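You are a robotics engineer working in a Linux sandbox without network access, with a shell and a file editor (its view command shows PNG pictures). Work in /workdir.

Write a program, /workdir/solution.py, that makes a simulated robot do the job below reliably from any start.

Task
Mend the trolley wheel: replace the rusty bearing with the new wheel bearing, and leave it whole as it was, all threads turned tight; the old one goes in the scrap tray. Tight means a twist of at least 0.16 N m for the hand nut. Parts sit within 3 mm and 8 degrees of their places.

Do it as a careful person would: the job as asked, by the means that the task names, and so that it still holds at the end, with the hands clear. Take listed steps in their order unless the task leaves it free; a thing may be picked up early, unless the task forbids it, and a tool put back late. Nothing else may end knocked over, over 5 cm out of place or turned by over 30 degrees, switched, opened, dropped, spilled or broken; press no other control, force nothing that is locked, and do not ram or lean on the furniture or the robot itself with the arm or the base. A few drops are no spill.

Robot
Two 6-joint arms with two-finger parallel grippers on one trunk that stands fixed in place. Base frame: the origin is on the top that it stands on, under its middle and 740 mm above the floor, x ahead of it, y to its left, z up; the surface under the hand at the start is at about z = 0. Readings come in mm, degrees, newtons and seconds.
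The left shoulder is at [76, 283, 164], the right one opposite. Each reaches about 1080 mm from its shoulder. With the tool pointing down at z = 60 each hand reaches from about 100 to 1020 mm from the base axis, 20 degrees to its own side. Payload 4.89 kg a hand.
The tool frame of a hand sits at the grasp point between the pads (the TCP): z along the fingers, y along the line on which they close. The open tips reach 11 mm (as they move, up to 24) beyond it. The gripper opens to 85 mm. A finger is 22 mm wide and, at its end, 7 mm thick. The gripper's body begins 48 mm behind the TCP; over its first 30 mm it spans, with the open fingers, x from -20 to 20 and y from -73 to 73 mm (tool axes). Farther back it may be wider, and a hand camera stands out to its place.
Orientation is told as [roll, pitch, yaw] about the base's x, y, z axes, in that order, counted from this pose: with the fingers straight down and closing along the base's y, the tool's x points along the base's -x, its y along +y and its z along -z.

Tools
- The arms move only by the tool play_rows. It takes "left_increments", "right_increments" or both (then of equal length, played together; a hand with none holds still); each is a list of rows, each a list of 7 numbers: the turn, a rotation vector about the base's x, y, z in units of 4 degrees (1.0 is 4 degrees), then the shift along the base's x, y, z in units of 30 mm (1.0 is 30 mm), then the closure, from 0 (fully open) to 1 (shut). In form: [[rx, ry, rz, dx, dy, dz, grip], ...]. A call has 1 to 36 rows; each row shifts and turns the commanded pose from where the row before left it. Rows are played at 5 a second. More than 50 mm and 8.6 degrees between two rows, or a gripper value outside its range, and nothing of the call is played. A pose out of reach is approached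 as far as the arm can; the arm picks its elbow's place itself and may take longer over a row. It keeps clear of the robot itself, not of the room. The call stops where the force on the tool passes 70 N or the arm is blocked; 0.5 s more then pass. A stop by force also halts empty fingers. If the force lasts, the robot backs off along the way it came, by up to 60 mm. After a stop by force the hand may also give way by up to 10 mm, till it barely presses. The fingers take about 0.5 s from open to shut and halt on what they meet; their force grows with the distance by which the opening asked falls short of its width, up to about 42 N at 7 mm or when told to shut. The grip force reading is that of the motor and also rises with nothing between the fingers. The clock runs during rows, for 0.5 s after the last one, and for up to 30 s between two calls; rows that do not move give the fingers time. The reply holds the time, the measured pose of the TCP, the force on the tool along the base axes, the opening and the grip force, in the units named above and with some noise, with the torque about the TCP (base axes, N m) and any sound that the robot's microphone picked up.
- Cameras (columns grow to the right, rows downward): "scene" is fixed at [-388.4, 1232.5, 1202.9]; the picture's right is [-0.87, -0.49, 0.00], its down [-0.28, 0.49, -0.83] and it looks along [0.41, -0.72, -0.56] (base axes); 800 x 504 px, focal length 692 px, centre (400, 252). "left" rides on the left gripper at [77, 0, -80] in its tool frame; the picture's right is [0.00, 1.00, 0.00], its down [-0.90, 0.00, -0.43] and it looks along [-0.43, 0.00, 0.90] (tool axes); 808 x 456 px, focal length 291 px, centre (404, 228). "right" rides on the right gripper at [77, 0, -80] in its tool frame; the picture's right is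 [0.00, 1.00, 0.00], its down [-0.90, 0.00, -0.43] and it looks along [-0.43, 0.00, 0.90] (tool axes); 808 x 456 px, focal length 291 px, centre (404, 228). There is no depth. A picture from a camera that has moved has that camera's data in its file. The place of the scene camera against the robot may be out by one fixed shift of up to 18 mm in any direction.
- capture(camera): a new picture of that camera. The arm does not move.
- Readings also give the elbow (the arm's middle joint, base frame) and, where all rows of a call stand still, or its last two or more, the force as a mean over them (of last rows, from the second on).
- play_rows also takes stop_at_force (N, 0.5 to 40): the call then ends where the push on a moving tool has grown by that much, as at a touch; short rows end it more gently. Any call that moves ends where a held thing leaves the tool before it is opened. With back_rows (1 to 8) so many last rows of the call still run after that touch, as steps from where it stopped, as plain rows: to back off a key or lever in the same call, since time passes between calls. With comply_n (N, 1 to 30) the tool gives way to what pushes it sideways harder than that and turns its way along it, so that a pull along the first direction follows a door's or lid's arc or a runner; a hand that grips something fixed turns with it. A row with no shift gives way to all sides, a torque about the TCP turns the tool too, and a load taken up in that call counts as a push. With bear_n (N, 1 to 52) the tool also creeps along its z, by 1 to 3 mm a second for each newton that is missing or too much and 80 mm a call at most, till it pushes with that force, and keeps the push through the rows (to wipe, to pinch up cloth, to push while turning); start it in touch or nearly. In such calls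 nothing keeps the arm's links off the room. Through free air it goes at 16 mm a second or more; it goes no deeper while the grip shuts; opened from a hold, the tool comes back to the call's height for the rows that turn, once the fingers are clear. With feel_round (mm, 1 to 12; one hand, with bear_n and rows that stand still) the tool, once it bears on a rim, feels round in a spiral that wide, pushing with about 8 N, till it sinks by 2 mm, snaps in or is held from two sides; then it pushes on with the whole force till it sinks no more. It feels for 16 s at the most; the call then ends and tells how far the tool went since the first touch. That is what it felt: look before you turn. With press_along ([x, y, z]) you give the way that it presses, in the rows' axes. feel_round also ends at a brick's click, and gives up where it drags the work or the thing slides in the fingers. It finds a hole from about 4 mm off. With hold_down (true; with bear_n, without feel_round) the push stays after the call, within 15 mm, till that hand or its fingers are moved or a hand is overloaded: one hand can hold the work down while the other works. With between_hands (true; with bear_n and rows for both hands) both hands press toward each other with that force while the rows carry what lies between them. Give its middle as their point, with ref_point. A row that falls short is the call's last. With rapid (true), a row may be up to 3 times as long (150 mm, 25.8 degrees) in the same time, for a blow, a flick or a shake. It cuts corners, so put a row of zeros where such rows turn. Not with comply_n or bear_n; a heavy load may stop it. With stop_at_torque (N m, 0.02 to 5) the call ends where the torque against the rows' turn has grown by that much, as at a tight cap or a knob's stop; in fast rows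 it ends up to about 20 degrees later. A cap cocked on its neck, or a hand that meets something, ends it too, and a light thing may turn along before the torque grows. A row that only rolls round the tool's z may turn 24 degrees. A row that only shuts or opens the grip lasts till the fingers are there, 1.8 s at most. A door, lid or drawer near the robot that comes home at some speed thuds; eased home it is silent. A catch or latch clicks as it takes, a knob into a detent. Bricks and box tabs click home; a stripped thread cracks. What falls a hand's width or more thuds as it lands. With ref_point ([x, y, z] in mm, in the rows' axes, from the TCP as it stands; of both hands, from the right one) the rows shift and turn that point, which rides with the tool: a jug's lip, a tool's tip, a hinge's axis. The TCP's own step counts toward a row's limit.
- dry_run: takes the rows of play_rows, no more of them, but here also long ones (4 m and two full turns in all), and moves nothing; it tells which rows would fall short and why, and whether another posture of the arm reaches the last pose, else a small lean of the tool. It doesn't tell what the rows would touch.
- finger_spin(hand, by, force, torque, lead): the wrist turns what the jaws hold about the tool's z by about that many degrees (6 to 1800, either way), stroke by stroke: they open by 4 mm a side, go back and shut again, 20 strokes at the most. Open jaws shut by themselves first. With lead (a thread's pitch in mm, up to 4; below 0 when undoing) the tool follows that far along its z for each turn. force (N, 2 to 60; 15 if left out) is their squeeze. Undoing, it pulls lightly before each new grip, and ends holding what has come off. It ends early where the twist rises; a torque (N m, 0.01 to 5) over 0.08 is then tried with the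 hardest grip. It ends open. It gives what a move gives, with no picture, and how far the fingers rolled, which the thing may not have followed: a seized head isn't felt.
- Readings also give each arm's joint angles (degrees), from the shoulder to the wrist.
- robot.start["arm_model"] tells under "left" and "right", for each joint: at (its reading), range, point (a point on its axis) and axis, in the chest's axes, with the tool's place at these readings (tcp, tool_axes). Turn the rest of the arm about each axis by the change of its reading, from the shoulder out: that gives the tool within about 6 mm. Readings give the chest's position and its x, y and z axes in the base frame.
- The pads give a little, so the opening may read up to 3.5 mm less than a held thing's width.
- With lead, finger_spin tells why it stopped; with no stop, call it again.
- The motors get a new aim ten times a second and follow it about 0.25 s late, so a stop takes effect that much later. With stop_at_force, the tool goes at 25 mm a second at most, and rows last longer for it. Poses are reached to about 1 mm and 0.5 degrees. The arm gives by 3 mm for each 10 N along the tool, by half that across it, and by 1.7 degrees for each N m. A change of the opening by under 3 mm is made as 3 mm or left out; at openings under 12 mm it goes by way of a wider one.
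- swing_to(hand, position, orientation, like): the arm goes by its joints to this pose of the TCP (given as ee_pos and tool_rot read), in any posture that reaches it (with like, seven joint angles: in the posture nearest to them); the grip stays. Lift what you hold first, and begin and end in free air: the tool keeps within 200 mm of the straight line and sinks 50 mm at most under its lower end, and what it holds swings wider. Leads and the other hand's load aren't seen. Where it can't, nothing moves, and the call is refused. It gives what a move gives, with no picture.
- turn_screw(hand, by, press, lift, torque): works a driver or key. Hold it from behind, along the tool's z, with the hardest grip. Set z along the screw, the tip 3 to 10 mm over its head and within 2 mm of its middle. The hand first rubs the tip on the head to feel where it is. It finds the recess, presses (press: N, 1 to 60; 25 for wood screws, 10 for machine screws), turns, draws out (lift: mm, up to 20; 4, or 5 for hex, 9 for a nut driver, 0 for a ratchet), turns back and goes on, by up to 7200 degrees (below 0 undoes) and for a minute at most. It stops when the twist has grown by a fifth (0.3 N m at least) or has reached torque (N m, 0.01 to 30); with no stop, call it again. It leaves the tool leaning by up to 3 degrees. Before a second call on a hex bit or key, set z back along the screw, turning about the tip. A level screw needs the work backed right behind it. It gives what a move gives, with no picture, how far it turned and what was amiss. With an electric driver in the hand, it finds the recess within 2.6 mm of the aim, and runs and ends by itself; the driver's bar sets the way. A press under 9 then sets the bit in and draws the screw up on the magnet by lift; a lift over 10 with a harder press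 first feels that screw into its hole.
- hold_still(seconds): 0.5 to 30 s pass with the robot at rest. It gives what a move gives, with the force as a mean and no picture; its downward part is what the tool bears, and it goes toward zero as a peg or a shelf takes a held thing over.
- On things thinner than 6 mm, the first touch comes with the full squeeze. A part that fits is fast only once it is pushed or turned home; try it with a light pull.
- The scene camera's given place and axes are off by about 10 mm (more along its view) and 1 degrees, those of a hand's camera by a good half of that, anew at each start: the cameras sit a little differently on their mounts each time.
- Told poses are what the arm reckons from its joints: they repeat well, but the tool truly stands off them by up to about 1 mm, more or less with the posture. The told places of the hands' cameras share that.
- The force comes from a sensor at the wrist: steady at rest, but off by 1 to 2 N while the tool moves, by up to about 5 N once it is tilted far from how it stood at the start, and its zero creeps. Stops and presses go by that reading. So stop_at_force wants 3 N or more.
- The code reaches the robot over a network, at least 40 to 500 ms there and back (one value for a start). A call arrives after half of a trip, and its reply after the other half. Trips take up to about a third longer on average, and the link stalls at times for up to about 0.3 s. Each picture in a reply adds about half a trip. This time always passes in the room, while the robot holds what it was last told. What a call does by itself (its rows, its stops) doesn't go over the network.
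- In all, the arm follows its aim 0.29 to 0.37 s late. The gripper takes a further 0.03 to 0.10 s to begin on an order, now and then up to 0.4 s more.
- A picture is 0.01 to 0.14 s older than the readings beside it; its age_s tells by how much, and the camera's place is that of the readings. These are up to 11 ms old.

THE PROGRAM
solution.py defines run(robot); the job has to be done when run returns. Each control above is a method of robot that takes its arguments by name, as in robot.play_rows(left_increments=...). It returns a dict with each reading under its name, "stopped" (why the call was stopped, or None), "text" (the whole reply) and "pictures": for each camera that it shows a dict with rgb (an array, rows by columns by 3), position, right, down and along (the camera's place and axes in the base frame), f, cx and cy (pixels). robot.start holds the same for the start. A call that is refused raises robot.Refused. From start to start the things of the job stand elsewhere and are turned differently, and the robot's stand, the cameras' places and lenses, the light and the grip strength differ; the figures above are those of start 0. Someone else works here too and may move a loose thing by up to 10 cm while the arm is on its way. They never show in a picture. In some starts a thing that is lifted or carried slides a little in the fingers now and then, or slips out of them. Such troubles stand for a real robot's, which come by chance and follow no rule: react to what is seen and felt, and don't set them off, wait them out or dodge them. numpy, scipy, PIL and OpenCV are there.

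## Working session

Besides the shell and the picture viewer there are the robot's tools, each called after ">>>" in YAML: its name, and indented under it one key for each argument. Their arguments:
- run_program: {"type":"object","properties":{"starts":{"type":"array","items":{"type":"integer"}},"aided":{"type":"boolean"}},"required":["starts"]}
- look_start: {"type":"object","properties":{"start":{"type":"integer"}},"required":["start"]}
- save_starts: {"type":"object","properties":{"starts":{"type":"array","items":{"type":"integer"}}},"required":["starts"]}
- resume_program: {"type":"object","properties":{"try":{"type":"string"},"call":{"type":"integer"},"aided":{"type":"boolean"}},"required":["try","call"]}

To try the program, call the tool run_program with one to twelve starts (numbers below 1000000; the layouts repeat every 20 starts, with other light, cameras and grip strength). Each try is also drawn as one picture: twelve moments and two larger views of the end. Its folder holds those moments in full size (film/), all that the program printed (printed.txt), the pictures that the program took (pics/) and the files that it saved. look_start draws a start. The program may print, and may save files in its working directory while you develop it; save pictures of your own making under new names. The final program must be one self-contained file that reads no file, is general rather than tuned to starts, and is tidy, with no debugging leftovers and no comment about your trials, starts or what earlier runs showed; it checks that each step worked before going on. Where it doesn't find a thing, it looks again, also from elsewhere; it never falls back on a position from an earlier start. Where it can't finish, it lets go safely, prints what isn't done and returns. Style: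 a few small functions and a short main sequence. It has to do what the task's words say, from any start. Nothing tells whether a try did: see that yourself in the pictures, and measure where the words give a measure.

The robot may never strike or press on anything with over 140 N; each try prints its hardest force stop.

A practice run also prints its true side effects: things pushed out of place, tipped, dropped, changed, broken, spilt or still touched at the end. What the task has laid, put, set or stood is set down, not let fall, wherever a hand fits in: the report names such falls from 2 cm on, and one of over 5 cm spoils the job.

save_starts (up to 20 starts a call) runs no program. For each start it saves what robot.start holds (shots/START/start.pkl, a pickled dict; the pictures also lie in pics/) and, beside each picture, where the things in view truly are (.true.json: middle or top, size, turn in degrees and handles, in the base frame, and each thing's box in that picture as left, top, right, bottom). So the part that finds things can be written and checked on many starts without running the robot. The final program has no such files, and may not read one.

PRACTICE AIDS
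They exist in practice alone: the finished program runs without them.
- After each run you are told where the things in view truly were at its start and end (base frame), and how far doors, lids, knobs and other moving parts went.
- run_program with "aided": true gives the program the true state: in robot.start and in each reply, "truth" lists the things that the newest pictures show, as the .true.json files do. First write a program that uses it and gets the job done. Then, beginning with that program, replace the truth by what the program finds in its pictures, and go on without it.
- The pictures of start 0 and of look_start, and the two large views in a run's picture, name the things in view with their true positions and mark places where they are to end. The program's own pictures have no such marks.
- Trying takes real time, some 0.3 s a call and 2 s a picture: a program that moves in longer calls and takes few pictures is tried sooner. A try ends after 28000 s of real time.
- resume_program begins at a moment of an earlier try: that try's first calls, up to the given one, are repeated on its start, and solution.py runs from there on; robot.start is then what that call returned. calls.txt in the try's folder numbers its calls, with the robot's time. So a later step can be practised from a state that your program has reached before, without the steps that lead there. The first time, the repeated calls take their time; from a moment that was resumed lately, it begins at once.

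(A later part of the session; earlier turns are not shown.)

```bash
cd /workdir && ls && ls dev && wc -l src/* && cat dev/build.sh && cat src/1_head.py
```

```text
__pycache__
data
dev
pics
runs
shots
solution.py
src
start0
base.py
brief.py
build.sh
cal1.py
cal2.py
clean_v2.py
drop.py
drops.py
exp_survey.py
exp_tilt.py
fake.py
flip.py
hook.py
lay.py
mounts.pkl
off.py
prop.py
sheet.py
src_v1
sub.py
sum.py
t_drop.py
t_hover.py
  240 src/1_head.py
  255 src/2_vision.py
  218 src/3_hand.py
  395 src/4_job.py
 1108 total
#!/bin/sh
cd /workdir
cat src/[0-9]_*.py > solution.py
if [ "$1" != clean ]; then sed "s/^DROP = .*/DROP = ${1:-0.0}/" dev/hook.py >> solution.py; fi
python3 -m py_compile solution.py && wc -l solution.py
"""Mend the trolley wheel: strip the axle, scrap the rusty bearing, build up again with the new one.

The right arm does the work and sees with its own camera. Lengths are in mm, angles in degrees.
A pose is (x, y, z, pitch, yaw): of the TCP for the hand, of the middle for a part.
"""
from contextlib import suppress
from dataclasses import dataclass
from itertools import islice

import cv2
import numpy as np
from scipy.ndimage import maximum_filter
from scipy.optimize import least_squares
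from scipy.spatial.transform import Rotation

AXLE_TOP = 157
THREAD_PITCH = 1.75
THREAD_LENGTH = 11  # how far the nut travels from the thread's start to its seat
TRAY_SIZE = (130, 100, 30)
TRAY_FLOOR = 4
LEAFLET_SIZE = (193, 420, 265)
LEAFLET_SLOPE = 2.0
PLATE_TOP = 6
BRACKET = [(41, 75, 0, 0, PLATE_TOP), (13, 24, 0, -79, 17), (13, 24, 0, 79, 17), (3, 75, 39, 0, 32)]  # box and top
WHEEL_FOOT, RIM_TOP = 45, 87  # of the wheel on the axle
LEAN = -33  # the hand's pitch at which the palm passes beside the axle
PITCHES = (0, LEAN, 20, -20, 40, -40, 57, 65)  # at which the hand can work at the table
YAWS = range(-165, 226, 15)
HOVER = 65  # the last stretch down is made slowly, by feel
SPARE = 14  # of the open fingers over a part's width
SEEN, FAINT = 0.38, 0.26  # the least match that counts as seeing a part: anywhere, and where it is expected
STROKE = 166  # the wrist joint turns the nut from this far on one side to as far on the other
TIGHT = 0.24  # N m, well above the least twist that counts
UP = np.array([0, 0, 1.0, 0, 0])


class Trouble(Exception):
    """A step did not work."""


# Geometry

def spin(section, count=24, phase=0.0):
    """The (radius, height) vectors of a section, each turned to so many angles round the z axis."""
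    radius, height = np.reshape(section, (-1, 2)).T[..., None]
    angle = 2 * np.pi * (np.arange(count) + phase) / count
    return np.stack([radius * np.cos(angle), radius * np.sin(angle), height + 0 * angle], -1).reshape(-1, 3)


def lattice(*axes):
    """Every combination of the values given for each axis, one to a row."""
    return np.stack(np.meshgrid(*axes, indexing='ij'), -1).reshape(-1, len(axes)).astype(float)


def around(centre, reach, step):
    offsets = np.arange(-reach, reach + step / 2, step)
    return lattice(offsets, offsets) + centre[:2]


def apart(a, b):
    """The distance between places as seen from above."""
    return np.linalg.norm(np.asarray(a)[..., :2] - np.asarray(b)[..., :2], axis=-1)


def unit(vectors):
    return vectors / np.maximum(np.linalg.norm(vectors, axis=-1, keepdims=True), 1e-9)


def placed(points, places):
    """The points of a level model at each place (x, y) or (x, y, yaw)."""
    yaw = np.radians(places[:, 2:3]) if places.shape[1] > 2 else np.zeros((len(places), 1))
    x, y, z = points.T
    return np.stack([places[:, :1] + x * np.cos(yaw) - y * np.sin(yaw),
                     places[:, 1:2] + x * np.sin(yaw) + y * np.cos(yaw), z + 0 * yaw], -1)


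def local(points, place):
    """The x and y of points in the axes of a thing at (x, y, yaw)."""
    x, y, yaw = points[..., 0] - place[0], points[..., 1] - place[1], np.radians(place[2])
    return x * np.cos(yaw) + y * np.sin(yaw), y * np.cos(yaw) - x * np.sin(yaw)


def tilted(poses):
    """A part's axes in the base frame."""
    return Rotation.from_euler('yz', poses[..., 3:], degrees=True)


def attitude(pitch, yaw, roll=0):
    """The tool's axes in the base frame."""
    return Rotation.from_euler('xyz', [roll, pitch, yaw], degrees=True) * Rotation.from_rotvec([0, np.pi, 0])


def wrist_at(pose):
    return pose[:3] - attitude(*pose[3:]).apply([0, 0, 242])


def fingertip(width):
    """How far the fingertips reach beyond the TCP at this opening."""
    return np.sqrt(57.5 ** 2 - (width / 2 - 5.5) ** 2) - 33


def finger_reach(width, pitch):
    """How far the lowest corner of a finger is below the TCP."""
    return fingertip(width) * np.cos(np.radians(pitch)) + 11 * abs(np.sin(np.radians(pitch)))


def finger_points(width, side):
    """Points on one finger and its linkage, in the tool frame."""
    tip, inner = fingertip(width), width / 2
    sections = [(tip, 11, inner, inner + 7), (tip - 18, 11, inner, inner + 10),
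                (tip - 36, 13, inner, inner + 16), (tip - 50, 19, inner, inner + 32), (-48, 20, 0, 73)]
    return np.vstack([lattice([-x, 0, x], side * np.linspace(near, far, 3), [z]) for z, x, near, far in sections])


# The parts

@dataclass
class Grip:
    """How the hand holds a part: its pitch against the part's, and the part's middle in the tool frame."""
    part: 'Part'
    width: float
    pitch: float
    offset: np.ndarray

    def hand_at(self, pose):
        pitch = pose[3] + self.pitch
        return np.r_[pose[:3] - attitude(pitch, pose[4]).apply(self.offset), pitch, pose[4]]

    def part_at(self, pose):
        return np.r_[pose[:3] + attitude(*pose[3:]).apply(self.offset), pose[3] - self.pitch, pose[4]]

    def righting(self):
        """The hand's pitches, first those at which letting go does most to right the part."""
        return sorted(PITCHES, key=lambda pitch: self.part.awry(pitch - self.pitch))


class Part:
    """A round part, the way up that it goes on the axle.

    profile: (radius, height, colour from there on) from the bore on top round to the bore underneath.
    seat: the height of its underside on the axle.
    rests: the pitches at which it can lie still; a broad part may also be propped up by something.
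    grips: the ways to grip it when it is upright, first the one that takes it along the axle.
    upturned: the weight of a match upside down; over 1 where that side has the faint lines.
    """

    def __init__(self, name, profile, seat, rests, *grips, upturned=0.9):
        self.name, self.rests, self.upturned = name, rests, upturned
        self.radius, self.height = np.max([corner[:2] for corner in profile], 0)
        self.section = np.array([corner[:2] for corner in profile]) - [0, self.height / 2]
        self.seat = seat + self.height / 2
        self.reversible = 180 not in rests
        self.propped = tuple(abs(pitch - tilt) for pitch in rests for tilt in (10, 20, 30, 42) if self.radius > 25)
        self.grips = [self.upright_grip(*grip) for grip in grips]
        self.grip = self.grips[0]
        self.model([corner[2] for corner in profile[:-1]])

    def model(self, colours):
        """Sample the faces, and the lines between them with the normals on their two sides."""
        runs = np.diff(self.section, axis=0)
        normals = unit(runs[:, ::-1] * [-1, 1])
        counts = np.ceil(np.linalg.norm(runs, axis=1) / 6).astype(int)
        band = np.repeat(np.arange(len(runs)), counts)
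        middles = self.section[band] + runs[band] * np.concatenate([(np.arange(n) + 0.5) / n for n in counts])[:, None]
        self.faces, self.normals = spin(middles, 12), spin(normals[band], 12)
        self.colours = np.repeat(np.array(colours)[band], 12)
        before, after = np.r_[0, :len(runs)], np.r_[:len(runs), len(runs) - 1]
        convex = (runs[before] * normals[after]).sum(1) >= 0
        before, after = before[convex], after[convex]
        crease = ((normals[before] * normals[after]).sum(1) < 0.5) | (before == after)
        crease |= np.array(colours)[before] != np.array(colours)[after]
        self.lines = np.vstack([spin(self.section[convex]), spin(middles)])
        self.tangents = np.vstack([spin([(1, 0)] * len(before), phase=6), spin(runs[band])])
        self.sides = [np.vstack([spin(normals[side]), spin(normals[band], phase=phase)])
                      for side, phase in ((before, -0.5), (after, 0.5))]
        self.creases = np.repeat(np.r_[crease, np.zeros(len(band), bool)], 24)

    def depth(self, pitch):
        """How far the part reaches below its middle at this pitch."""
        return (np.stack([abs(np.sin(np.radians(pitch))), -np.cos(np.radians(pitch))], -1) @ self.section.T).max(-1)

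    def lean(self, pitch):
        """By how much this pitch is off the part's right way up."""
        off = abs((pitch + 180) % 360 - 180)
        return min(off, 180 - off) if self.reversible else off

    def awry(self, pitch):
        """How bad it is to let go at this pitch: the part falls upright, or stays on its side, or tumbles."""
        lean = self.lean(pitch)
        if lean < np.degrees(np.arctan2(2 * self.radius, self.height)) - 3:
            return lean
        return 90 + min(rest / 2 + 5 * abs(lean - rest) for rest in self.rests)

    def points(self, pose):
        return tilted(pose).apply(spin(self.section, 12)) + pose[:3]

    def upright_grip(self, width, hold, pitch=0, ahead=0):
        """A grip with the fingertips hold above the part's underside, and its axis ahead of their middle."""
        rise = attitude(pitch, 0).inv().apply([0, 0, self.height / 2 - hold])
        return Grip(self, width, pitch, rise + [ahead, 0, fingertip(width)])

    def loose_grip(self, pitch, hand_pitch):
        """A grip round the part's widest, as deep as what it lies on allows."""
        width = 2 * self.radius
        below = finger_reach(width, hand_pitch) - (fingertip(width) - 9) * np.cos(np.radians(hand_pitch))
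        drop = attitude(hand_pitch, 0).inv().apply([0, 0, min(0, self.depth(pitch) - 1.5 - below)])
        return Grip(self, width, hand_pitch - pitch, drop + [0, 0, fingertip(width) - 9])


def sleeve(radius, height, colour):
    return [(6.7, height, colour), (radius, height, colour), (radius, 0, colour), (6.7, 0, '')]


def bearing(metal, seal):
    return [(6.3, 19, metal), (8.5, 19, seal), (12, 19, metal), (14.4, 19, metal), (14.4, 8, metal), (19, 8, metal),
            (19, 0, metal), (14, 0, seal), (9, 0, metal), (6.3, 0, '')]


def upended(profile):
    top = max(height for _, height, _ in profile)
    return [(radius, top - height, profile[i - 1][2]) for i, (radius, height, _) in enumerate(profile)][::-1]


TYRE = [(14.7, 54, 'dark'), (22, 54, 'dark'), (22, 42, 'dark'), (49.7, 42, 'grey'), (57, 41, 'grey'),
        (61.5, 35, 'grey'), (62.5, 27, 'grey')]
DOME = [(0.1, 20.4, 'red'), (6, 20, 'red'), (10.5, 18, 'red'), (13, 15.3, 'red'), (13.8, 12.5, 'red'),
        (13.8, 0, 'red'), (6.2, 0, '')]
DISC = [(6.7, 11, 'yellow'), (15.5, 11, 'yellow'), (15.5, 6, 'yellow'), (28, 6, 'yellow'), (28, 0, 'yellow'),
        (6.7, 0, '')]
KNOB = [(6.4, 15, 'steel'), (19.7, 15, 'steel'), (19.7, 3, 'steel'), (11, 3, 'steel'), (11, 0, 'steel'), (6.4, 0, '')]
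CAP = Part('hub cap', DOME, 145.5, (0, 90, 180), (28, 3), upturned=1.15)
NUT = Part('hand nut', KNOB, 128, (0, 90, 180), (39.5, 2.5), upturned=1.08)
COLLAR = Part('axle collar', sleeve(13, 9, 'grey'), 118, (0, 90), (26, 2))
GUARD = Part('thread guard', DISC, 107, (0, 180), (56, 1.5), (31, 7))
TOP_BEARING = Part('upper bearing', upended(bearing('steel', 'blue')), 88, (0, 80, 180), (38, 13))
WHEEL = Part('wheel', TYRE[:-1] + upended(TYRE), WHEEL_FOOT, (0,), (44, 46.5), (44, 47, 20), (44, 47, -20))
SPACER = Part('spacer', sleeve(11, 32, 'yellow'), 56, (0, 90), (22, 16, LEAN, 4))
NEW_BEARING = Part('new bearing', bearing('steel', 'blue'), 37, (0, 100, 180), (29, 12, LEAN, 7))
OLD_BEARING = Part('rusty bearing', bearing('rust', 'plain'), 37, (0, 100, 180), (29, 12, LEAN, 7))
STACK = [OLD_BEARING, SPACER, WHEEL, TOP_BEARING, GUARD, COLLAR, NUT, CAP]
```

```bash
cd /workdir && cat src/2_vision.py
```

```text
# Seeing

GRID = 205, 270
CELLS = 4 * lattice(*map(range, GRID)) - [60, 600]


class View:
    """One picture of the hand's camera.

    mount is the camera's shift and turn on its holder. screens are the points of solids that block its sight,
    canopies those of solids that hide only what is lower than the wheel.
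    """

    def __init__(self, picture, mount, screens, canopies):
        self.picture, self.mount = picture, mount
        rgb = cv2.GaussianBlur(picture['rgb'].astype(np.float32), (0, 0), 0.8)
        red, yellow = np.moveaxis(-np.diff(np.log(rgb + 8)), -1, 0)
        green, warm, light = 0.4 * yellow - 0.6 * red, red + yellow, rgb.mean(-1)
        sample = (green > 0.08) & (abs(warm - 0.13) < 0.25) & (light > 45)
        tint, level = (np.median(warm[sample]), np.median(light[sample])) if sample.any() else (0.13, 100)
        masks = {'table': (green > 0.075) & (abs(warm - tint) < 0.17) & (light > 0.3 * level),
                 'red': (red > 0.55) & (yellow < 0.38 * red),
                 'rust': (red > 0.22) & (yellow > 0.38 * red) & (yellow < 1.6 * red),
                 'yellow': (yellow > 0.55) & (yellow > 1.6 * red),
                 'blue': warm - tint < -0.2,
                 'dark': light < 0.45 * level}
        masks['thing'] = ~masks['table']
        masks['not red'] = ~masks['red']
        masks['plain'] = np.float16(0.4) * ~(masks['red'] | masks['yellow'])
        masks['grey'] = masks['steel'] = masks['thing'] & ~masks['dark'] & (abs(warm - tint) < 0.3)
        self.level = level
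        self.layers = {**masks, 'tone': np.log(rgb + 0.3 * level).astype(np.float16)}
        self.hidden, self.roofed = self.cover(*screens), self.cover(*canopies)
        self.hidden[[0, -1]] = self.hidden[:, [0, -1]] = True

    def camera(self):
        """Its place and its axes."""
        axes = np.array([self.picture[name] for name in ('right', 'down', 'along')]).T
        turn = Rotation.from_rotvec(self.mount[3:], degrees=True).as_matrix()
        return self.picture['position'] + axes @ self.mount[:3], axes @ turn

    def pixels(self, points):
        eye, axes = self.camera()
        ray = (points - eye) @ axes
        return ray[..., :2] / np.maximum(ray[..., 2:], 1) * self.picture['f'] + [self.picture['cx'], self.picture['cy']]

    def cover(self, *solids):
        """The mask of the convex hull of each solid's points, as far as they are in front of the camera."""
        mask, (eye, axes) = np.zeros(self.picture['rgb'].shape[:2], np.uint8), self.camera()
        for points in solids:
            corners = self.pixels(points[(points - eye) @ axes[:, 2] > 1]).round().astype(np.int32)
            if len(corners):
                cv2.fillConvexPoly(mask, cv2.convexHull(corners), 1)
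        return mask > 0

    def read(self, layer, points):
        """The layer's value at each point: 1 or 0 for a colour, and NaN where the point is out of sight."""
        u, v = np.moveaxis(self.pixels(points).round().astype(int), -1, 0)
        where = v.clip(0, self.hidden.shape[0] - 1), u.clip(0, self.hidden.shape[1] - 1)
        values = self.layers[layer][where].astype(np.float32)
        values[self.hidden[where] | self.roofed[where] & (points[..., 2] < WHEEL_FOOT)] = np.nan
        return values


def best_place(views, probes, places):
    """The place that best shows the colours which the (points, colour) probes call for, and how well it does."""
    score = np.ones(len(places))
    for batch in np.array_split(np.arange(len(places)), 8):
        for points, name in probes:
            seen = np.hstack([view.read(name, placed(points, places[batch])) for view in views])
            score[batch] *= np.nansum(seen, 1) / np.maximum(np.isfinite(seen).sum(1), 0.7 * len(points))
    near = np.linalg.norm(places - places[score.argmax()], axis=1) < 10
    return places[near & (score >= 0.95 * score.max())].mean(0), score.max()


def share(which, values, count, weights=1.0):
    """For each of count poses the mean of its values; less where most of them are out of sight."""
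    total, seen, whole = (np.bincount(which, weights * each, count)
                          for each in (np.nan_to_num(values), values >= 0, np.ones(len(which))))
    return total / np.maximum(seen, 0.7 * whole + 1e-6)


def face_match(view, part, poses, blur):
    """The share of the faces toward the camera that have their colour. Steel mirrors the table unless it faces up."""
    turns = tilted(poses)
    which, face = np.nonzero(unit(turns.inv().apply(view.camera()[0] - poses[:, :3])) @ part.normals.T > 0.3)
    axes, colours, values = turns.as_matrix()[which], part.colours[face], np.zeros(len(face))
    points = poses[which, :3] + np.einsum('nij,nj->ni', axes, part.faces[face])
    colours = np.where((colours == 'steel') & ((axes[:, 2] * part.normals[face]).sum(1) < 0.4), 'plain', colours)
    for name in {'plain', *part.colours}:
        values[colours == name] = view.read(name, points[colours == name])
    return share(which, values, len(poses), np.where(colours == 'plain', 0.2, 1))


def halo_match(view, part, poses, blur):
    """How well the part's colour ends where the part does."""
    eye, axes = view.camera()
    sight = unit(poses[:, :3] - eye)
    across = unit(np.cross(sight, axes[:, 1]))
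    ring = spin((np.hypot(part.radius, part.height / 2) + blur + 1, 0), 16)
    points = poses[:, None, :3] + ring @ np.stack([across, np.cross(sight, across), sight], 1)
    return 1 - 0.7 * np.nansum(view.read(part.colours[0], points), 1) / len(ring)


def line_match(view, part, poses, blur):
    """The contrast across the part's outline and creases."""
    turns = tilted(poses)
    eyes = turns.inv().apply(view.camera()[0] - poses[:, :3])
    grazing = 0.2 * np.linalg.norm(eyes, axis=1, keepdims=True)
    one, other = (eyes @ normals.T > (normals * part.lines).sum(1) + grazing * abs(normals[:, 2])
                  for normals in part.sides)
    which, line = np.nonzero((one != other) | one & part.creases)
    sight = eyes[which] - part.lines[line]
    across = unit(np.cross(part.tangents[line], sight)) * np.linalg.norm(sight, axis=1)[:, None] / view.picture['f']
    tones = [view.read('tone', poses[which, :3] + np.einsum('nij,nj->ni', turns.as_matrix()[which], points))
             for points in (part.lines[line] - blur * across, part.lines[line] + blur * across)]
    step = ((tones[0] - tones[1]) ** 2).sum(1) ** 0.75
    return share(which, step / (step + 0.1), len(poses))


def match(view, part, poses, blur):
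    """From 0 to 1, how well the view shows the part in each pose, give or take blur pixels."""
    probe = part.radius * np.vstack([spin([(0.55, 0), (0.85, 0)], 4), UP[:3]])
    coloured = np.nansum(view.read(part.colours[0], poses[:, None, :3] + probe), 1) > 0
    usual = (poses[:, 3] == 0) & ((poses[:, 2] == part.seat) | (poses[:, 2] < part.height / 2 + 5))
    score = coloured * np.select([usual, poses[:, 3] == 180, np.isin(poses[:, 3], part.rests)],
                                 [1, part.upturned, 0.9], 0.8)
    for test, count in ((halo_match, len(poses)), (face_match, 3000), (line_match, 600)):
        score[np.argsort(-score)[count:]] = 0
        if score.any():
            score[score > 0] *= test(view, part, poses[score > 0], blur)
    return score


def agreed(views, part, poses, blur, witnesses):
    """The match of each pose in those few of the views that show it best."""
    return np.sort([match(view, part, poses, blur) for view in views], 0)[-witnesses:].mean(0)


def sighting(views, part, poses, witnesses=1):
    """Where near the given poses the views show the part best, and how well they do."""
    if not views or not len(poses):
        return np.zeros(5), 0
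    score, best, batches = np.zeros(len(poses)), [], len(poses) // 20000 + 1
    for first in range(batches):
        score[first::batches] = agreed(views, part, poses[first::batches], 3, witnesses)
    while len(best) < 10 and score.max() > 0:
        best.append(poses[score.argmax()])
        score[np.linalg.norm((poses - best[-1]) * [1, 1, 3, 1, 0.15], axis=1) < 10] = 0
    best, dice = np.array(best or poses[:1]), np.random.default_rng(0)
    spread = np.where(np.isin(best[:, None, 3:4], part.rests), [1, 1, 0, 0, 5], [1, 1, 1.5, 2, 5])
    for scale, blur in ((2, 3), (1.4, 2.5), (1, 2), (0.6, 1.5), (0.3, 1.2), (0.15, 1.2)):
        trials = best[:, None] + dice.normal(size=(len(best), 60, 5)) * scale * spread
        trials[:, 0] = best
        trials[..., 2] = np.maximum(trials[..., 2], part.depth(trials[..., 3]))
        score = agreed(views, part, trials.reshape(-1, 5), blur, witnesses).reshape(len(best), -1)
        best = trials[np.arange(len(best)), score.argmax(1)]
    return best[score.max(1).argmax()], score.max()


def resting(part, floors, pitches):
    """The poses in which the part lies at these pitches on each of the (x, y, z) floors."""
    ways = [(0, 0, part.depth(pitch), pitch, yaw)
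            for pitch in pitches for yaw in range(0, 360, 30 if pitch % 180 else 360)]
    return (np.pad(floors, ((0, 0), (0, 2)))[:, None] + np.reshape(ways, (-1, 5))).reshape(-1, 5)


def bare_table(views):
    """For each of the cells, how far the views show bare table all round it."""
    bare = np.zeros(len(CELLS), bool)
    for view in views:
        bare |= view.read('table', np.pad(CELLS, ((0, 0), (0, 1)))) == 1
    bare = cv2.medianBlur(bare.reshape(GRID).astype(np.uint8), 3)
    return 4 * cv2.distanceTransform(np.pad(bare, 1), cv2.DIST_L2, 5)[1:-1, 1:-1].ravel()


def occupied(views, height):
    """For each of the cells, whether most of the views show some thing close to it at this height."""
    points = np.pad(CELLS, ((0, 0), (0, 1)), constant_values=height)
    votes = np.nansum([view.read('thing', points) - 0.5 for view in views], 0)
    return maximum_filter(votes.reshape(GRID), 5).ravel() > 0


def find_axle(views):
    probes = [(spin((9, 160)), 'red'), (spin((25, 113)), 'yellow'), (spin((44, 82)), 'dark'), (spin((55, 86)), 'grey')]
    places = lattice(np.arange(100, 520, 3), np.arange(-300, 300, 3))
    return max((best_place([view], probes, places) for view in views), key=lambda found: found[1])


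def find_bracket(views, axle):
    """The (x, y, yaw) of the bracket under the axle, from its two clamps."""
    probes = [(lattice([-6, 6], [-95, -85, 85, 95], [12]), 'thing'), (lattice([-30, 30], [-88, 88], [0]), 'table')]
    return best_place(views, probes, lattice(axle[:1], axle[1:], np.arange(-90, 90, 3)))[0]


def find_tray(views, places):
    """The tray's (x, y, yaw) among rough places, and how well it fits."""
    def rim(grow):
        x, y, z = TRAY_SIZE[0] / 2 + grow, TRAY_SIZE[1] / 2 + grow, TRAY_SIZE[2]
        along = np.linspace(-0.85, 0.85, 6)
        return np.vstack([lattice(along * x, [-y, y], [z]), lattice([-x, x], along * y, [z])])

    xy, _ = best_place(views, [(spin((42, 30)), 'red'), (spin((92, 15)), 'not red')], places)
    places = lattice(*(value + np.arange(-24, 25, 3) for value in xy), np.arange(0, 180, 4))
    return best_place(views, [(rim(-5), 'red'), (rim(-15), 'red'), (rim(8), 'not red')], places)


def find_leaflet(views, axle):
    """The (x, y, yaw) of the middle of the leaflet's front edge, and how well it fits."""
    half, across = LEAFLET_SIZE[1] / 2, np.linspace(-200, 200, 14)
    rise = lattice([10, 30, 50], [-1, 1], [0])
    rise[:, 2] = rise[:, 0] * LEAFLET_SLOPE
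    probes = [(lattice([4], across, [4 * LEAFLET_SLOPE]), 'thing'), (lattice([-7], across, [0]), 'table'),
              (rise * [1, half - 10, 1], 'thing'), (lattice([-7, 5], [-half - 14, half + 14], [0]), 'table')]
    places = lattice(axle[0] + np.arange(60, 260, 5), axle[1] + np.arange(-240, 241, 10), np.arange(-18, 19, 2))
    return best_place(views, probes, places)


def reach_of_blob(view, name, points, directions):
    """How far the patch of colour that lies over the points reaches in each direction of the picture."""
    r, g, b = np.moveaxis(cv2.GaussianBlur(view.picture['rgb'].astype(np.float32), (0, 0), 0.8), -1, 0)
    strength = {'red': r - np.maximum(g, b), 'yellow': np.minimum(r, g) - b, 'dark': view.level - (r + g + b) / 3}[name]
    over = view.cover(points)
    if not over.any():
        raise Trouble('the wheel is out of sight')
    labels = cv2.connectedComponents((strength > np.percentile(strength[over], 75) / 2).astype(np.uint8))[1]
    label = np.bincount(labels[over], minlength=2)[1:].argmax() + 1
    return (np.argwhere(labels == label)[:, ::-1] @ directions.T).max(0, initial=-1e4) + 0.3


def calibrate(views, mount, axle):
    """Fit the camera's mount, in place, to the outlines of rim, guard and cap. Gives the axle and the misfit."""
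    dome = [(13.8 * np.cos(t), 158.5 + 8.2 * np.sin(t)) for t in np.radians([0, 20, 40, 60, 80])]
    solids = {'dark': spin((49.7, 86.8), 36), 'yellow': spin([(28.4, 107.8), (28.4, 113.3)], 36),
              'red': spin([(13.8, 145.9)] + dome, 36)}
    outlines = []
    for view in views:
        foot, top = view.pixels(np.array([[*axle, 88], [*axle, 166]]))
        for name, points in solids.items():
            directions = spin((1, 0), 18)[:, :2]
            if name != 'red':
                directions = directions[directions @ (top - foot) < 0.1 * np.linalg.norm(top - foot)]
            outlines.append((view, points, directions, reach_of_blob(view, name, points + [*axle, 0], directions)))

    def misfit(x):
        mount[:] = x[:6]
        return np.concatenate([(view.pixels(points + [*x[6:], 0]) @ directions.T).max(0) - reach
                               for view, points, directions, reach in outlines] + [x[:3] / 5, x[3:6] * 2])

    x = np.r_[mount, axle]
    for loss in ('soft_l1', 'cauchy'):
        x = least_squares(misfit, x, loss=loss, f_scale=0.7).x
    return x[6:], np.median(abs(misfit(x)))
```

```bash
cd /workdir && cat src/3_hand.py
```

```text
# Moving

def steps(route, stride=40):
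    """The poses along a route, near enough to one another for rows."""
    poses = []
    for start, end in zip(route, route[1:]):
        count = max(np.linalg.norm((end - start)[:3]) / stride, np.linalg.norm((end - start)[3:]) / 7.5, 1)
        poses.extend(np.linspace(start, end, int(np.ceil(count)) + 1)[1:])
    return poses


class Hand:
    """The right hand and its camera."""

    def __init__(self, robot):
        self.robot = robot
        self.opening = self.wide = 85  # what the fingers are asked for now, and when they were last open
        self.grip = None
        self.told = ''  # the robot's replies since the fingers last shut
        self.mount = np.zeros(6)
        self.note(robot.start)
        self.lens = self.turn.inv().apply(robot.start['pictures']['right']['position'] - self.pose[:3])

    def note(self, reply):
        roll, pitch, yaw = reply['right_tool_rot']
        pan, self.wrist = reply['right_joint angles'][0], reply['right_joint angles'][6]
        yaw += 360 * round((pan - self.wrist - yaw) / 360)
        self.pose = np.r_[reply['right_ee_pos'], pitch, yaw]
        self.turn = attitude(pitch, yaw, roll)
        self.width = reply['right_gripper_width']
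        self.twist = abs(reply['right_torque'][2])
        self.told += reply['text']

    def holds(self):
        return self.grip is not None and self.width > self.opening + 3

    def increments(self, rows):
        return [[*map(float, np.divide(row, [4, 4, 4, 30, 30, 30])), 1 - self.opening / 85] for row in rows]

    def play(self, rows, **options):
        """Play rows of turn (degrees) and shift (mm). True if they were stopped short."""
        for first in range(0, len(rows), 36):
            try:
                reply = self.robot.play_rows(right_increments=self.increments(rows[first:first + 36]), **options)
            except self.robot.Refused as refusal:
                raise Trouble('the robot refused a move') from refusal
            self.note(reply)
            if self.grip and not self.holds():
                raise Trouble(f'the {self.grip.part.name} is not in the fingers')
            if reply['stopped']:
                return True
        return False

    def rows(self, poses):
        turns = [self.turn] + [attitude(*pose[3:]) for pose in poses]
        shifts = np.diff([self.pose] + list(poses), axis=0)[:, :3]
        return [np.r_[(b * a.inv()).as_rotvec(degrees=True), shift] for a, b, shift in zip(turns, turns[1:], shifts)]

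    def can_reach(self, route):
        """Whether the arm can follow the route and has some turn to spare at its end."""
        poses = steps([self.pose, *route])
        rows = self.rows(poses[::len(poses) // 32 + 1] + [poses[-1] + [0, 0, 0, 0, spare] for spare in (-6, 6)])
        try:
            return 'every row is in reach' in self.robot.dry_run(right_increments=self.increments(rows))['text']
        except self.robot.Refused:
            return False

    def feel_to(self, pose, force):
        """Go slowly toward a pose. True if a push of this force ended the move."""
        return self.play(self.rows(steps([self.pose, pose])), stop_at_force=force)

    def move(self, *route):
        stopped = self.play(self.rows(steps([self.pose, *route], 32)) + [np.zeros(6)] * 2)
        if stopped or np.linalg.norm(self.pose - route[-1]) > 6:
            raise Trouble('the hand was stopped on its way')

    def roll(self, degrees, rise=0.0, stride=23.5, **options):
        count = int(abs(degrees) // stride) + 1
        return self.play([np.array([0, 0, degrees, 0, 0, rise]) / count] * count, **options)

    def open_to(self, width):
        self.opening = self.wide = width
        self.grip = None
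        self.play([np.zeros(6)])

    def close(self, grip):
        self.opening = grip.width - 10
        self.play([np.zeros(6)])
        if not -4.5 < self.width - grip.width < 2.5:
            raise Trouble(f'the fingers did not get the {grip.part.name}')
        self.grip, self.told = grip, ''

    def let_go(self):
        self.open_to(self.wide)

    def look(self, canopies):
        picture = dict(self.robot.capture(camera='right')['pictures']['right'])
        picture['position'] = self.pose[:3] + self.turn.apply(self.lens)
        screens = [self.turn.apply(finger_points(self.width, side)) + self.pose[:3] for side in (-1, 1)]
        if self.grip:
            screens.append(self.grip.part.points(self.grip.part_at(self.pose)))
        return View(picture, self.mount, screens, canopies)


def arm_points(pose, width, shoulder):
    """Points of fingers, gripper, camera and wrist in the base frame, and the radius round each."""
    fingers = np.vstack([finger_points(width, side) for side in (-1, 1)])
    body = np.vstack([lattice([-30, 0, 30], [-35, 0, 35], [-88, -120, -150]),
                      lattice([45, 65, 85], [-15, 15], [-80, -105]), lattice([-12, 12], [-63, -30, 0, 30, 63], [-62])])
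    turn = attitude(*pose[3:])
    along, wrist = turn.apply([0, 0, 1]), wrist_at(pose)
    out = wrist[:2] - shoulder
    pan = np.arctan2(out[1], out[0]) - np.arcsin(min(1, 133 / np.linalg.norm(out)))
    across = np.array([-np.sin(pan), np.cos(pan), 0])
    inner = wrist - 100 * unit(np.cross(along, across))
    housings = [wrist + 60 * along, wrist, inner, inner - 65 * across, inner - 130 * across]
    return (np.vstack([turn.apply(np.vstack([fingers, body])) + pose[:3], housings]),
            np.repeat([0, 12, 50], [len(fingers), len(body), len(housings)]))


# The bench

def outside(points, place, half_x, half_y, middle_x=0, middle_y=0):
    """How far points are outside a box of a thing at (x, y, yaw), as seen from above."""
    x, y = local(points, place)
    return np.maximum(abs(x - middle_x) - half_x, abs(y - middle_y) - half_y)


class Bench:
    """What stands where."""

    def __init__(self, views, axle):
        self.axle = axle
        self.bracket = find_bracket(views, axle)
        self.poses = {part: self.seated(part) for part in STACK}
        self.room = bare_table(views)
        self.far_edge = CELLS[self.room > 8, 0].max(initial=0) + 8
        self.side_edge = CELLS[self.room > 30, 1].min(initial=0) - 30
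        self.tray, tray_fit = find_tray(views, CELLS[self.room == 0][::2])
        self.leaflet, leaflet_fit = find_leaflet(views, axle)
        if leaflet_fit < 0.3:
            self.leaflet[0] = self.far_edge
        if tray_fit < 0.5:
            raise Trouble('the scrap tray is not to be seen')

    def seated(self, part):
        return np.r_[self.axle, part.seat, 0, 0]

    def on_axle(self, pose):
        return apart(pose, self.axle) < 8

    def has_wheel(self):
        return WHEEL in self.poses and bool(self.on_axle(self.poses[WHEEL]))

    def off_tray(self, points):
        return outside(points, self.tray, TRAY_SIZE[0] / 2, TRAY_SIZE[1] / 2)

    def off_leaflet(self, points):
        return outside(points, self.leaflet, LEAFLET_SIZE[0] / 2, LEAFLET_SIZE[1] / 2, LEAFLET_SIZE[0] / 2)

    def canopies(self):
        """Points of the leaflet's upper part, and of the wheel while it is on the axle."""
        front = lattice(np.linspace(WHEEL_FOOT, LEAFLET_SIZE[2], 8), np.linspace(-0.5, 0.5, 8))
        front = front @ [[1 / LEAFLET_SLOPE, 0, 1], [0, LEAFLET_SIZE[1], 0]]
        return [*placed(front, self.leaflet[None])] + [WHEEL.points(self.seated(WHEEL))] * self.has_wheel()

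    def height(self, points, margin, but=None, axle=True):
        """The top of whatever is within margin of each point, leaving out one part and maybe all on the axle.

        The wall at the table's far edge has no top.
        """
        discs = [(self.axle, 28, 37), (self.axle, 7, AXLE_TOP)] * axle
        for part, pose in self.poses.items():
            if part is not but and (axle or not self.on_axle(pose)):
                middles = tilted(pose).apply(part.section[:, 1:] * [0, 0, 1]) + pose[:3]
                discs += [(middle, radius, middle[2] + radius * abs(np.sin(np.radians(pose[3]))))
                          for middle, radius in zip(middles, part.section[:, 0])]
        slope = ((local(points, self.leaflet)[0] + margin + 5) * LEAFLET_SLOPE).clip(0, LEAFLET_SIZE[2])
        wall = self.off_tray(points) + 3
        return np.max([*(top * (apart(points, middle) < radius + margin) for middle, radius, top in discs),
                       *(top * (outside(points, self.bracket, *box) < margin) for *box, top in BRACKET),
                       np.where(abs(wall) < margin + 3, TRAY_SIZE[2], TRAY_FLOOR * (wall < 0)),
                       slope * (self.off_leaflet(points) < margin + 10),
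                       np.where(points[:, 0] + margin > self.far_edge, np.inf, 0)], 0)

    def possible(self, part, spots, pitches):
        """The poses in which the part could be at these spots: on table, tray, bracket, wheel or axle."""
        free = (spots[:, 0] < self.far_edge) & (spots[:, 1] > self.side_edge + 20)
        free &= (self.off_leaflet(spots) > 15) & (apart(spots, self.axle) > 25)
        plate, *walls = (outside(spots, self.bracket, *box) for *box, _ in BRACKET)
        for other, pose in self.poses.items():
            if other is not part and not self.on_axle(pose):
                free &= apart(spots, pose) > other.radius
        floors = np.c_[spots, np.select([plate < 0, self.off_tray(spots) < 0], [PLATE_TOP, TRAY_FLOOR])]
        poses = [resting(part, floors[free & (np.min(walls, 0) > 6)], pitches)]
        if part is not WHEEL and self.has_wheel():
            floors[:, 2] = RIM_TOP
            flat = [pitch for pitch in pitches if pitch % 180 == 0]
            poses.append(resting(part, floors[free & (apart(spots, self.axle) < WHEEL.radius)], flat))
        if self.on_axle(spots).any():
            poses.append(self.seated(part) + np.arange(0, AXLE_TOP + part.height / 2 - part.seat, 2)[:, None] * UP)
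        return np.vstack(poses)

    def note(self, part, pose):
        """Take down where a part was seen; on the axle its place is known better than it is seen."""
        if self.on_axle(pose):
            pose = self.seated(part) + (pose[2] - part.seat) * (pose[2] > part.seat + 5) * UP
        self.poses[part] = pose

    def room_for(self, part):
        """For each of the cells, how much room the part would have round it there."""
        room = [self.room, apart(CELLS, self.axle) - 90, self.off_tray(CELLS), self.off_leaflet(CELLS) - 40,
                CELLS[:, 1] - self.side_edge - (0 if part is WHEEL else 40)]
        room += [apart(CELLS, pose) - other.radius - (25 if other.grip.pitch or part.grip.pitch else 0)
                 for other, pose in self.poses.items() if other is not part]
        return np.min(room, 0) - part.radius
```

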